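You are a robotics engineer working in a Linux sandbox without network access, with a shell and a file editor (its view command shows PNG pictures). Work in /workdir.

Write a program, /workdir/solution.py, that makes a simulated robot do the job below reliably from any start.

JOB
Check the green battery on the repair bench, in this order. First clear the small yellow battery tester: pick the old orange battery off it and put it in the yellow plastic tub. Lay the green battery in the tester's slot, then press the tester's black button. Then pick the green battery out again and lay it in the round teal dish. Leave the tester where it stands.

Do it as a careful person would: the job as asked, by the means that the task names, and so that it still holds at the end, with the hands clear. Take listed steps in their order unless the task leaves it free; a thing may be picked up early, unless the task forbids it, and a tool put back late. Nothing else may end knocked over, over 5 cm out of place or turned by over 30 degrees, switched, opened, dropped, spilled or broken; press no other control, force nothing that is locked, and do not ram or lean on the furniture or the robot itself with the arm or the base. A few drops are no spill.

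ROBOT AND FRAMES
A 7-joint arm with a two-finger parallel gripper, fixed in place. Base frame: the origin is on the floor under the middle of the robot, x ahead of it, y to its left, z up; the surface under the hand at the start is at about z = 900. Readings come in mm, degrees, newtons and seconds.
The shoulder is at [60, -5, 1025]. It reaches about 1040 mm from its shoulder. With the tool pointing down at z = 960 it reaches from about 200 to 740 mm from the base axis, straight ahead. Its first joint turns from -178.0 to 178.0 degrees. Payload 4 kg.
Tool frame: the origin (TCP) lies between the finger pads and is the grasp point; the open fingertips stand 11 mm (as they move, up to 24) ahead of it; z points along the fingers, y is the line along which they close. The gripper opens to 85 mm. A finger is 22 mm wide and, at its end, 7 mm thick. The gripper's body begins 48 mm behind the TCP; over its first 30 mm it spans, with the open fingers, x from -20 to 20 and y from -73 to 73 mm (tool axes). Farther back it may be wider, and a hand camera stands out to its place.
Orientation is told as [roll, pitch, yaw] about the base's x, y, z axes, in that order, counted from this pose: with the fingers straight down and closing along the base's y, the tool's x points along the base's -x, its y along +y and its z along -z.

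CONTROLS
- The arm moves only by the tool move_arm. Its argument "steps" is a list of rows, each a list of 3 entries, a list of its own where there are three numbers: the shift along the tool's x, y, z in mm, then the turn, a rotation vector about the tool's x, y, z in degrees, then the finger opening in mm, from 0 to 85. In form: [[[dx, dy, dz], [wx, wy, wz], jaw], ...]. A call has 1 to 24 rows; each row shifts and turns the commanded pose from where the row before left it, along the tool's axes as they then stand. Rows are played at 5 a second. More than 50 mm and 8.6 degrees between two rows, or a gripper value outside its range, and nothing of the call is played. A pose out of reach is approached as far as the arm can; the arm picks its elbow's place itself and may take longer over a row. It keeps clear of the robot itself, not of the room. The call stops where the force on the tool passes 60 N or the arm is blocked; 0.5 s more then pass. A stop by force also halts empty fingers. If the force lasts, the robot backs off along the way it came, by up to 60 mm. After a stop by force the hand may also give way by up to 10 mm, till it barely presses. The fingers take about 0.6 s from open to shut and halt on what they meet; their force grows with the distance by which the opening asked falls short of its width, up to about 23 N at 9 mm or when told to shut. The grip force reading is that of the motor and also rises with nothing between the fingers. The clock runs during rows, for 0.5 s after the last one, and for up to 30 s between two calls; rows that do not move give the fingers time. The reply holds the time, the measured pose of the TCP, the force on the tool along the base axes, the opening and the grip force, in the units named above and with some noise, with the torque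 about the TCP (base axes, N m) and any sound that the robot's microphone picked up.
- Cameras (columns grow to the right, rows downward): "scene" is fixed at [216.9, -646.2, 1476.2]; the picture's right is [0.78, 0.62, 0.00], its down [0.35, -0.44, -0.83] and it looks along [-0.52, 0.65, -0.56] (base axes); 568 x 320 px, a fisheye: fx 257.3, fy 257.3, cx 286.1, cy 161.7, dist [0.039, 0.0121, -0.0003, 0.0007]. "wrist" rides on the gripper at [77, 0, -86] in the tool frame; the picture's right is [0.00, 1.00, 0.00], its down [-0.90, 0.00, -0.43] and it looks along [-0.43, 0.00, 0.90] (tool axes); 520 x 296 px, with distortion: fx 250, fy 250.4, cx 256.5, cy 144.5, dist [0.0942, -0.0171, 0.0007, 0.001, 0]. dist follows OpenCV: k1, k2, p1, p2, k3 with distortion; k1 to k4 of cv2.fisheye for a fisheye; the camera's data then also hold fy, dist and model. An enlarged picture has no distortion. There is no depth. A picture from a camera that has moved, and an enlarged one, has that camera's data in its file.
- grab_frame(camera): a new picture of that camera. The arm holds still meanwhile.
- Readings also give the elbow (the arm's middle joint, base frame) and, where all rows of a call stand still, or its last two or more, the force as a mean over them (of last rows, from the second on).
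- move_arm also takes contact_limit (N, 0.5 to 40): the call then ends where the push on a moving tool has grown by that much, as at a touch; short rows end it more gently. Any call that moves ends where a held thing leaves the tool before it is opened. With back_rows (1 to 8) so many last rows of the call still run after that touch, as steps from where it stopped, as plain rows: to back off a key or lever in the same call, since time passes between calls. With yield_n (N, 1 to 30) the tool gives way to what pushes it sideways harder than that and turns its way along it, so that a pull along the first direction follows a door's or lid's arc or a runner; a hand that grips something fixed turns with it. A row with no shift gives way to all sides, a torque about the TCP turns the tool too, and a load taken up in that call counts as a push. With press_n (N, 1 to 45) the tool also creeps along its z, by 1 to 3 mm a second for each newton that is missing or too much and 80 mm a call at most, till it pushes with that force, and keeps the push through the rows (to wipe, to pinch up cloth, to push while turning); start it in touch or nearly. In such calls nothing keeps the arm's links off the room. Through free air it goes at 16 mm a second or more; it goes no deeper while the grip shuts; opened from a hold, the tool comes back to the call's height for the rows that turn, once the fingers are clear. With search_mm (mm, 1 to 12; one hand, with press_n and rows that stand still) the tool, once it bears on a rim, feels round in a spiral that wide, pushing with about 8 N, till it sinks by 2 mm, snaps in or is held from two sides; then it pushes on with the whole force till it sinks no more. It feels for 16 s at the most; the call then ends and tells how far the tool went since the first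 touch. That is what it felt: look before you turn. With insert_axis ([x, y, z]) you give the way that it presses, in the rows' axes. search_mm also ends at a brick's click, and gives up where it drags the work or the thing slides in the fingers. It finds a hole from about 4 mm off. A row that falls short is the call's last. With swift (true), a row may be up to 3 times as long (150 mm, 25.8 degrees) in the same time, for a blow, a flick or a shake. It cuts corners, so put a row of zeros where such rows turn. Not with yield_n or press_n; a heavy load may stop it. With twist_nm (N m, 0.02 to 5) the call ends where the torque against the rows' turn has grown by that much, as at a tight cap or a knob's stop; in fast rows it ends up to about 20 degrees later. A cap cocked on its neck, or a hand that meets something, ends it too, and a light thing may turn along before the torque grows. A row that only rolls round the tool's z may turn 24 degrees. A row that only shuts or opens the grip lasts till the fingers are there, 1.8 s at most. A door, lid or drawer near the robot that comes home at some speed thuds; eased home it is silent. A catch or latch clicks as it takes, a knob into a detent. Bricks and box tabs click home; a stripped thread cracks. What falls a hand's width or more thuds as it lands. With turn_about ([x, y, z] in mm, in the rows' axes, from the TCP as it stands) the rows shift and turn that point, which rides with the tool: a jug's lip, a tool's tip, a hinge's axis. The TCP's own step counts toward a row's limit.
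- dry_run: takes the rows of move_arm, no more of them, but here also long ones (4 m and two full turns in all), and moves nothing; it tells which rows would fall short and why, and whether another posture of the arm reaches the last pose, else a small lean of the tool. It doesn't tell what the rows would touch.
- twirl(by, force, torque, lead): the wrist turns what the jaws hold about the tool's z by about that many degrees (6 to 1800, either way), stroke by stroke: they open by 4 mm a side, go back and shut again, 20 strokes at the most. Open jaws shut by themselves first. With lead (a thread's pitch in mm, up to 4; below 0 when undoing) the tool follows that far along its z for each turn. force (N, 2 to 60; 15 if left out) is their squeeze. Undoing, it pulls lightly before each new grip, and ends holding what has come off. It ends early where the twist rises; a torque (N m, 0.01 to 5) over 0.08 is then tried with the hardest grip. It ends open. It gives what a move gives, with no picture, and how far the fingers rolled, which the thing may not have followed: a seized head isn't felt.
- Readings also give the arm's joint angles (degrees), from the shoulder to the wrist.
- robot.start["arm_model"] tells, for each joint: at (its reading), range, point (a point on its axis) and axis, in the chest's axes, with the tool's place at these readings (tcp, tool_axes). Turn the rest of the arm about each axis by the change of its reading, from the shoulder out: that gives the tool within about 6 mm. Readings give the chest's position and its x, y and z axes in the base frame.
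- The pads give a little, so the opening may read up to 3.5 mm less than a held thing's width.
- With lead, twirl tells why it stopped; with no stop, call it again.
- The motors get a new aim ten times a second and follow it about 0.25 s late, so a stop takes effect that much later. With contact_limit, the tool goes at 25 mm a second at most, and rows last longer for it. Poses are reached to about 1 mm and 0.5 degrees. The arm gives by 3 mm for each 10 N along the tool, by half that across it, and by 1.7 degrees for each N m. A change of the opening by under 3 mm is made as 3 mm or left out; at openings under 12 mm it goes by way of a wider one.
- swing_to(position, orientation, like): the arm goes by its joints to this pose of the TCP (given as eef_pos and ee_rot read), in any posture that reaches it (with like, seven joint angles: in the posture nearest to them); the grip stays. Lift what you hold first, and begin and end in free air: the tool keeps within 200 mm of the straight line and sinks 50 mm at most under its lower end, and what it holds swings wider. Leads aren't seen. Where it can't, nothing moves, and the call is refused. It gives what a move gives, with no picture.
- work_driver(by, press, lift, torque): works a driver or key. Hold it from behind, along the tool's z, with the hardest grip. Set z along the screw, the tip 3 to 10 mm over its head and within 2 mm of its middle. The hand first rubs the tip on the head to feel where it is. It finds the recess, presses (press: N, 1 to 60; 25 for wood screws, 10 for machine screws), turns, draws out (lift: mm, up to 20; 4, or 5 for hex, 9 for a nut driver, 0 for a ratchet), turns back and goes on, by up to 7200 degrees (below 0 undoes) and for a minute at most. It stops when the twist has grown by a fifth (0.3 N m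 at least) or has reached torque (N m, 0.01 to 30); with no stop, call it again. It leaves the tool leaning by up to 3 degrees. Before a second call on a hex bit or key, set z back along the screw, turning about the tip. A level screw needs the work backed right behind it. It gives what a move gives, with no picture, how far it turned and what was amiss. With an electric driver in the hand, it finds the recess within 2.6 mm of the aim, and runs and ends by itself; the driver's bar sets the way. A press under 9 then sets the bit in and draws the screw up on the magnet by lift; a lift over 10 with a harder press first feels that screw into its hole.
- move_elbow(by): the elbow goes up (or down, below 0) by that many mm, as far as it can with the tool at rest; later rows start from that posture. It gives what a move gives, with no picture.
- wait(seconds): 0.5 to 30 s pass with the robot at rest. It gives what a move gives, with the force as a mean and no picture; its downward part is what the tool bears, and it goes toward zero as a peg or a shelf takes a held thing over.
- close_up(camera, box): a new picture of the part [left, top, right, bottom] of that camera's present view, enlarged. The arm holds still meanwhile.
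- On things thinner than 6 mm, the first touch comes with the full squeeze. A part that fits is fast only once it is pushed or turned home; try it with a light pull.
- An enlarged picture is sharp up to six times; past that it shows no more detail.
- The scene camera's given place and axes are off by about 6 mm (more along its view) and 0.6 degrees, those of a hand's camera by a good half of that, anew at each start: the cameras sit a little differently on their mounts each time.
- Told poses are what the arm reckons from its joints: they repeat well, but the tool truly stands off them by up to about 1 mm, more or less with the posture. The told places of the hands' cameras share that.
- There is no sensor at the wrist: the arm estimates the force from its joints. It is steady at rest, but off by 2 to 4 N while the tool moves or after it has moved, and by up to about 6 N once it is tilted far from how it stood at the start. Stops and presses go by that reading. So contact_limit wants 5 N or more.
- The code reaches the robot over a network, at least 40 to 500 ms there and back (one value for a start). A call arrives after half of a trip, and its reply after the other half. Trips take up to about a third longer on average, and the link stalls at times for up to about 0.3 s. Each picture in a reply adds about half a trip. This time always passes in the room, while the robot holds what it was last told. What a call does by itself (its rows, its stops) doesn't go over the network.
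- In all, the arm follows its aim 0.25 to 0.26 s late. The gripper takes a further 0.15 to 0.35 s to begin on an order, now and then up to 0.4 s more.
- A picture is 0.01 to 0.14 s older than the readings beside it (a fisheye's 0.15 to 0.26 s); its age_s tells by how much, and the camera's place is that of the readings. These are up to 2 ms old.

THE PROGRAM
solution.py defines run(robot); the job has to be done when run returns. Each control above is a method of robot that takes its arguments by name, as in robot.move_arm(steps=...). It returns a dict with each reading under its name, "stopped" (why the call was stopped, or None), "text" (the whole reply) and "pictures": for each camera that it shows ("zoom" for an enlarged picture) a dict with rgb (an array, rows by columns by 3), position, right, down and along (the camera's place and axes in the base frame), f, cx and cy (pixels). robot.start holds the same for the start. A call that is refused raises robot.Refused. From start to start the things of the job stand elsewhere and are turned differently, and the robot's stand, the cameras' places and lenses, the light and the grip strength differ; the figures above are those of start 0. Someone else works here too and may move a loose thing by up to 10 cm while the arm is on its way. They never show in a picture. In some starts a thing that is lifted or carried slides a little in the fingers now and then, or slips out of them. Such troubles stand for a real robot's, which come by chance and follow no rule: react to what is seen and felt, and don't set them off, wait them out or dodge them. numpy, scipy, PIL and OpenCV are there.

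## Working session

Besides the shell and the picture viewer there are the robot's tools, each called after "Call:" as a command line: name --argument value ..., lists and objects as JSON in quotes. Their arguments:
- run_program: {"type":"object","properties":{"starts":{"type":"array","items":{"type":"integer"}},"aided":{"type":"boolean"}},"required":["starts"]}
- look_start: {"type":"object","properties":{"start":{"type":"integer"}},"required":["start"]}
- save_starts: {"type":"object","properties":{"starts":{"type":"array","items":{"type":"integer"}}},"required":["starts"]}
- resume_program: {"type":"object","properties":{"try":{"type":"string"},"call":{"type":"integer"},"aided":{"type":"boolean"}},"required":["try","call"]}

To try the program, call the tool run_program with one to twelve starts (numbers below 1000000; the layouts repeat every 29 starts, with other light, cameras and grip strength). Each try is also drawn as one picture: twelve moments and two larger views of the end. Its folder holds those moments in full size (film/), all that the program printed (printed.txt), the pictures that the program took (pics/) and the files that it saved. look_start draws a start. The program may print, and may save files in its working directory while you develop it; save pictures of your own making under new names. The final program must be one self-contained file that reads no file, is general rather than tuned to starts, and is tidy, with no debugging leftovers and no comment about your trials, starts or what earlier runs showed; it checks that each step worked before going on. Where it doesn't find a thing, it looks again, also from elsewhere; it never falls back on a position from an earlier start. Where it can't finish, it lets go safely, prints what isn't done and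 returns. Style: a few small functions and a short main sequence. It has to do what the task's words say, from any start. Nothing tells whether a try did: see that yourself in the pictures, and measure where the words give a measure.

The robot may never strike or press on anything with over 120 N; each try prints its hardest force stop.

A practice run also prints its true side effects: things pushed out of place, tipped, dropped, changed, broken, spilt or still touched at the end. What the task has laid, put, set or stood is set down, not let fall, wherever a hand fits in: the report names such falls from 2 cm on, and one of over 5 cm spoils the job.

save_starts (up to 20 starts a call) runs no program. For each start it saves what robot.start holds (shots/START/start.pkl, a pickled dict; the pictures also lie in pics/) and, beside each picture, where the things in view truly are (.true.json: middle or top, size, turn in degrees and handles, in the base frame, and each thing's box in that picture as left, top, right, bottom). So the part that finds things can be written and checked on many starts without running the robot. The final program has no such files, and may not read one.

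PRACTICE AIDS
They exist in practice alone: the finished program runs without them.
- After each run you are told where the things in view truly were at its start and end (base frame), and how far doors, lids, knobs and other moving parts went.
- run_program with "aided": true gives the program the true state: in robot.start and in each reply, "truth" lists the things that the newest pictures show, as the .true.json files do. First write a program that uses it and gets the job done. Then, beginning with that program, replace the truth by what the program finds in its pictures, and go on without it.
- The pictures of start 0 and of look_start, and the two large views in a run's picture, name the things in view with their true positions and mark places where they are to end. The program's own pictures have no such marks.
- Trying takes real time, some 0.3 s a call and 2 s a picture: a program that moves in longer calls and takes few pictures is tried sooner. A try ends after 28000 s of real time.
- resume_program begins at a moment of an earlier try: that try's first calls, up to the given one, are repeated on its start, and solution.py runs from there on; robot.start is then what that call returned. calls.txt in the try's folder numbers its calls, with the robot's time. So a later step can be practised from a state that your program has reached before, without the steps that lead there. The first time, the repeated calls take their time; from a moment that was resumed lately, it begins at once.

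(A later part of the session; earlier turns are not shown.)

View /workdir/dev/tub_check_030.png

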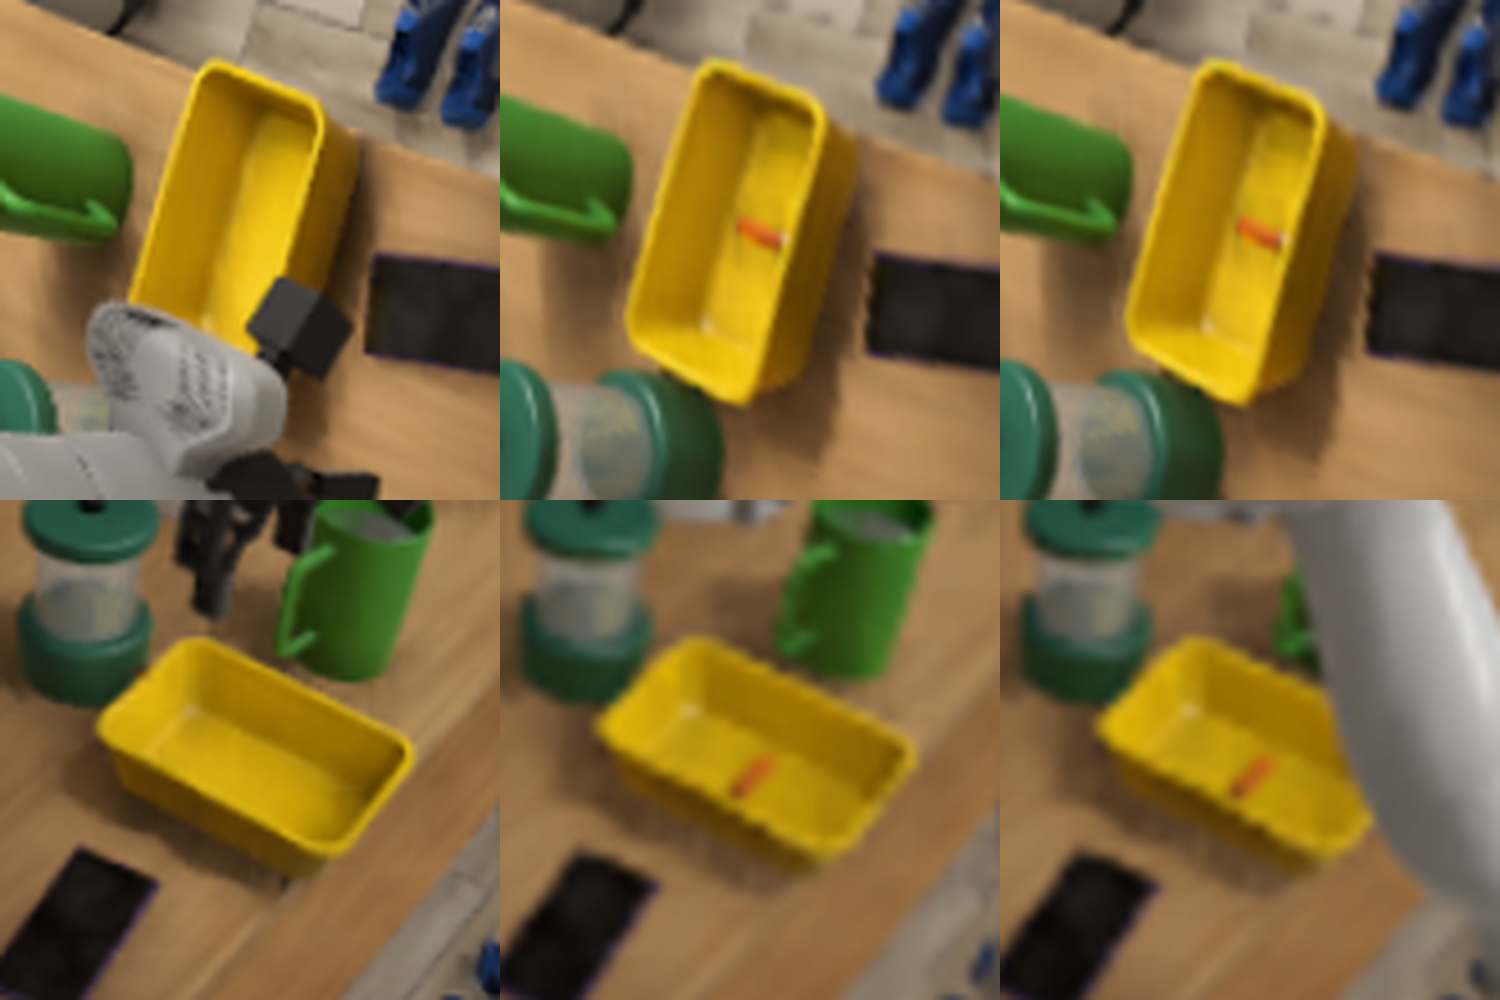

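```bash
cd /workdir; cmp solution.py runs/030_start1042/solution.py && echo "identical to tested file"; python3 -m py_compile solution.py && echo compiles; grep -n -i "truth\|open(\|pickle\|imwrite\|imread\|\.save(\|debug\|trial\|TODO" solution.py; grep -n "^import\|^from\|print(" solution.py; tail -45 solution.py
```

```text
identical to tested file
compiles
6:from collections import namedtuple
8:import cv2
9:import numpy as np
10:from scipy.optimize import least_squares
11:from scipy.spatial.transform import Rotation
1029:            print(f"While backing off, {trouble}.")
1039:            print(f"Looking again: {trouble}.")
1053:            print("Not done: " + "; ".join(name for _, name in steps[index:]) + ".")
1055:    print("Done.")


def back_off(arm):
    """Lays whatever is in the fingers back where it was, and gets the hand clear."""
    if arm.holding:
        place, yaw = arm.source
        arm.travel(at_height(place, np.clip(arm.place[2], CARRY_Z, HOVER_Z)), yaw)
        set_down(arm)
    let_go(arm, max(JAW_OPEN - arm.opening, 5))
    arm.travel(at_height(arm.place, max(arm.place[2], HOVER_Z)), arm.yaw())
    arm.fingers(JAW_OPEN)


def recover(arm):
    for _ in range(3):
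        try:
            return back_off(arm)
        except (Setback, arm.robot.Refused) as trouble:
            print(f"While backing off, {trouble}.")


def accomplish(arm, step):
    """Repeats a step until it finds its own work done."""
    for _ in range(ATTEMPTS):
        try:
            if step(arm):
                return True
        except (Setback, ValueError, arm.robot.Refused) as trouble:
            print(f"Looking again: {trouble}.")
            recover(arm)
    return False


def run(robot):
    arm = Arm(robot)
    steps = [(get_ready, "find the tester"),
             (clear_tester, "put the orange battery in the tub"),
             (load_tester, "lay the green battery in the slot"),
             (press_button, "press the button"),
             (unload_tester, "lay the green battery in the dish")]
    for index, (step, _) in enumerate(steps):
        if not accomplish(arm, step):
            print("Not done: " + "; ".join(name for _, name in steps[index:]) + ".")
            return
    print("Done.")
```

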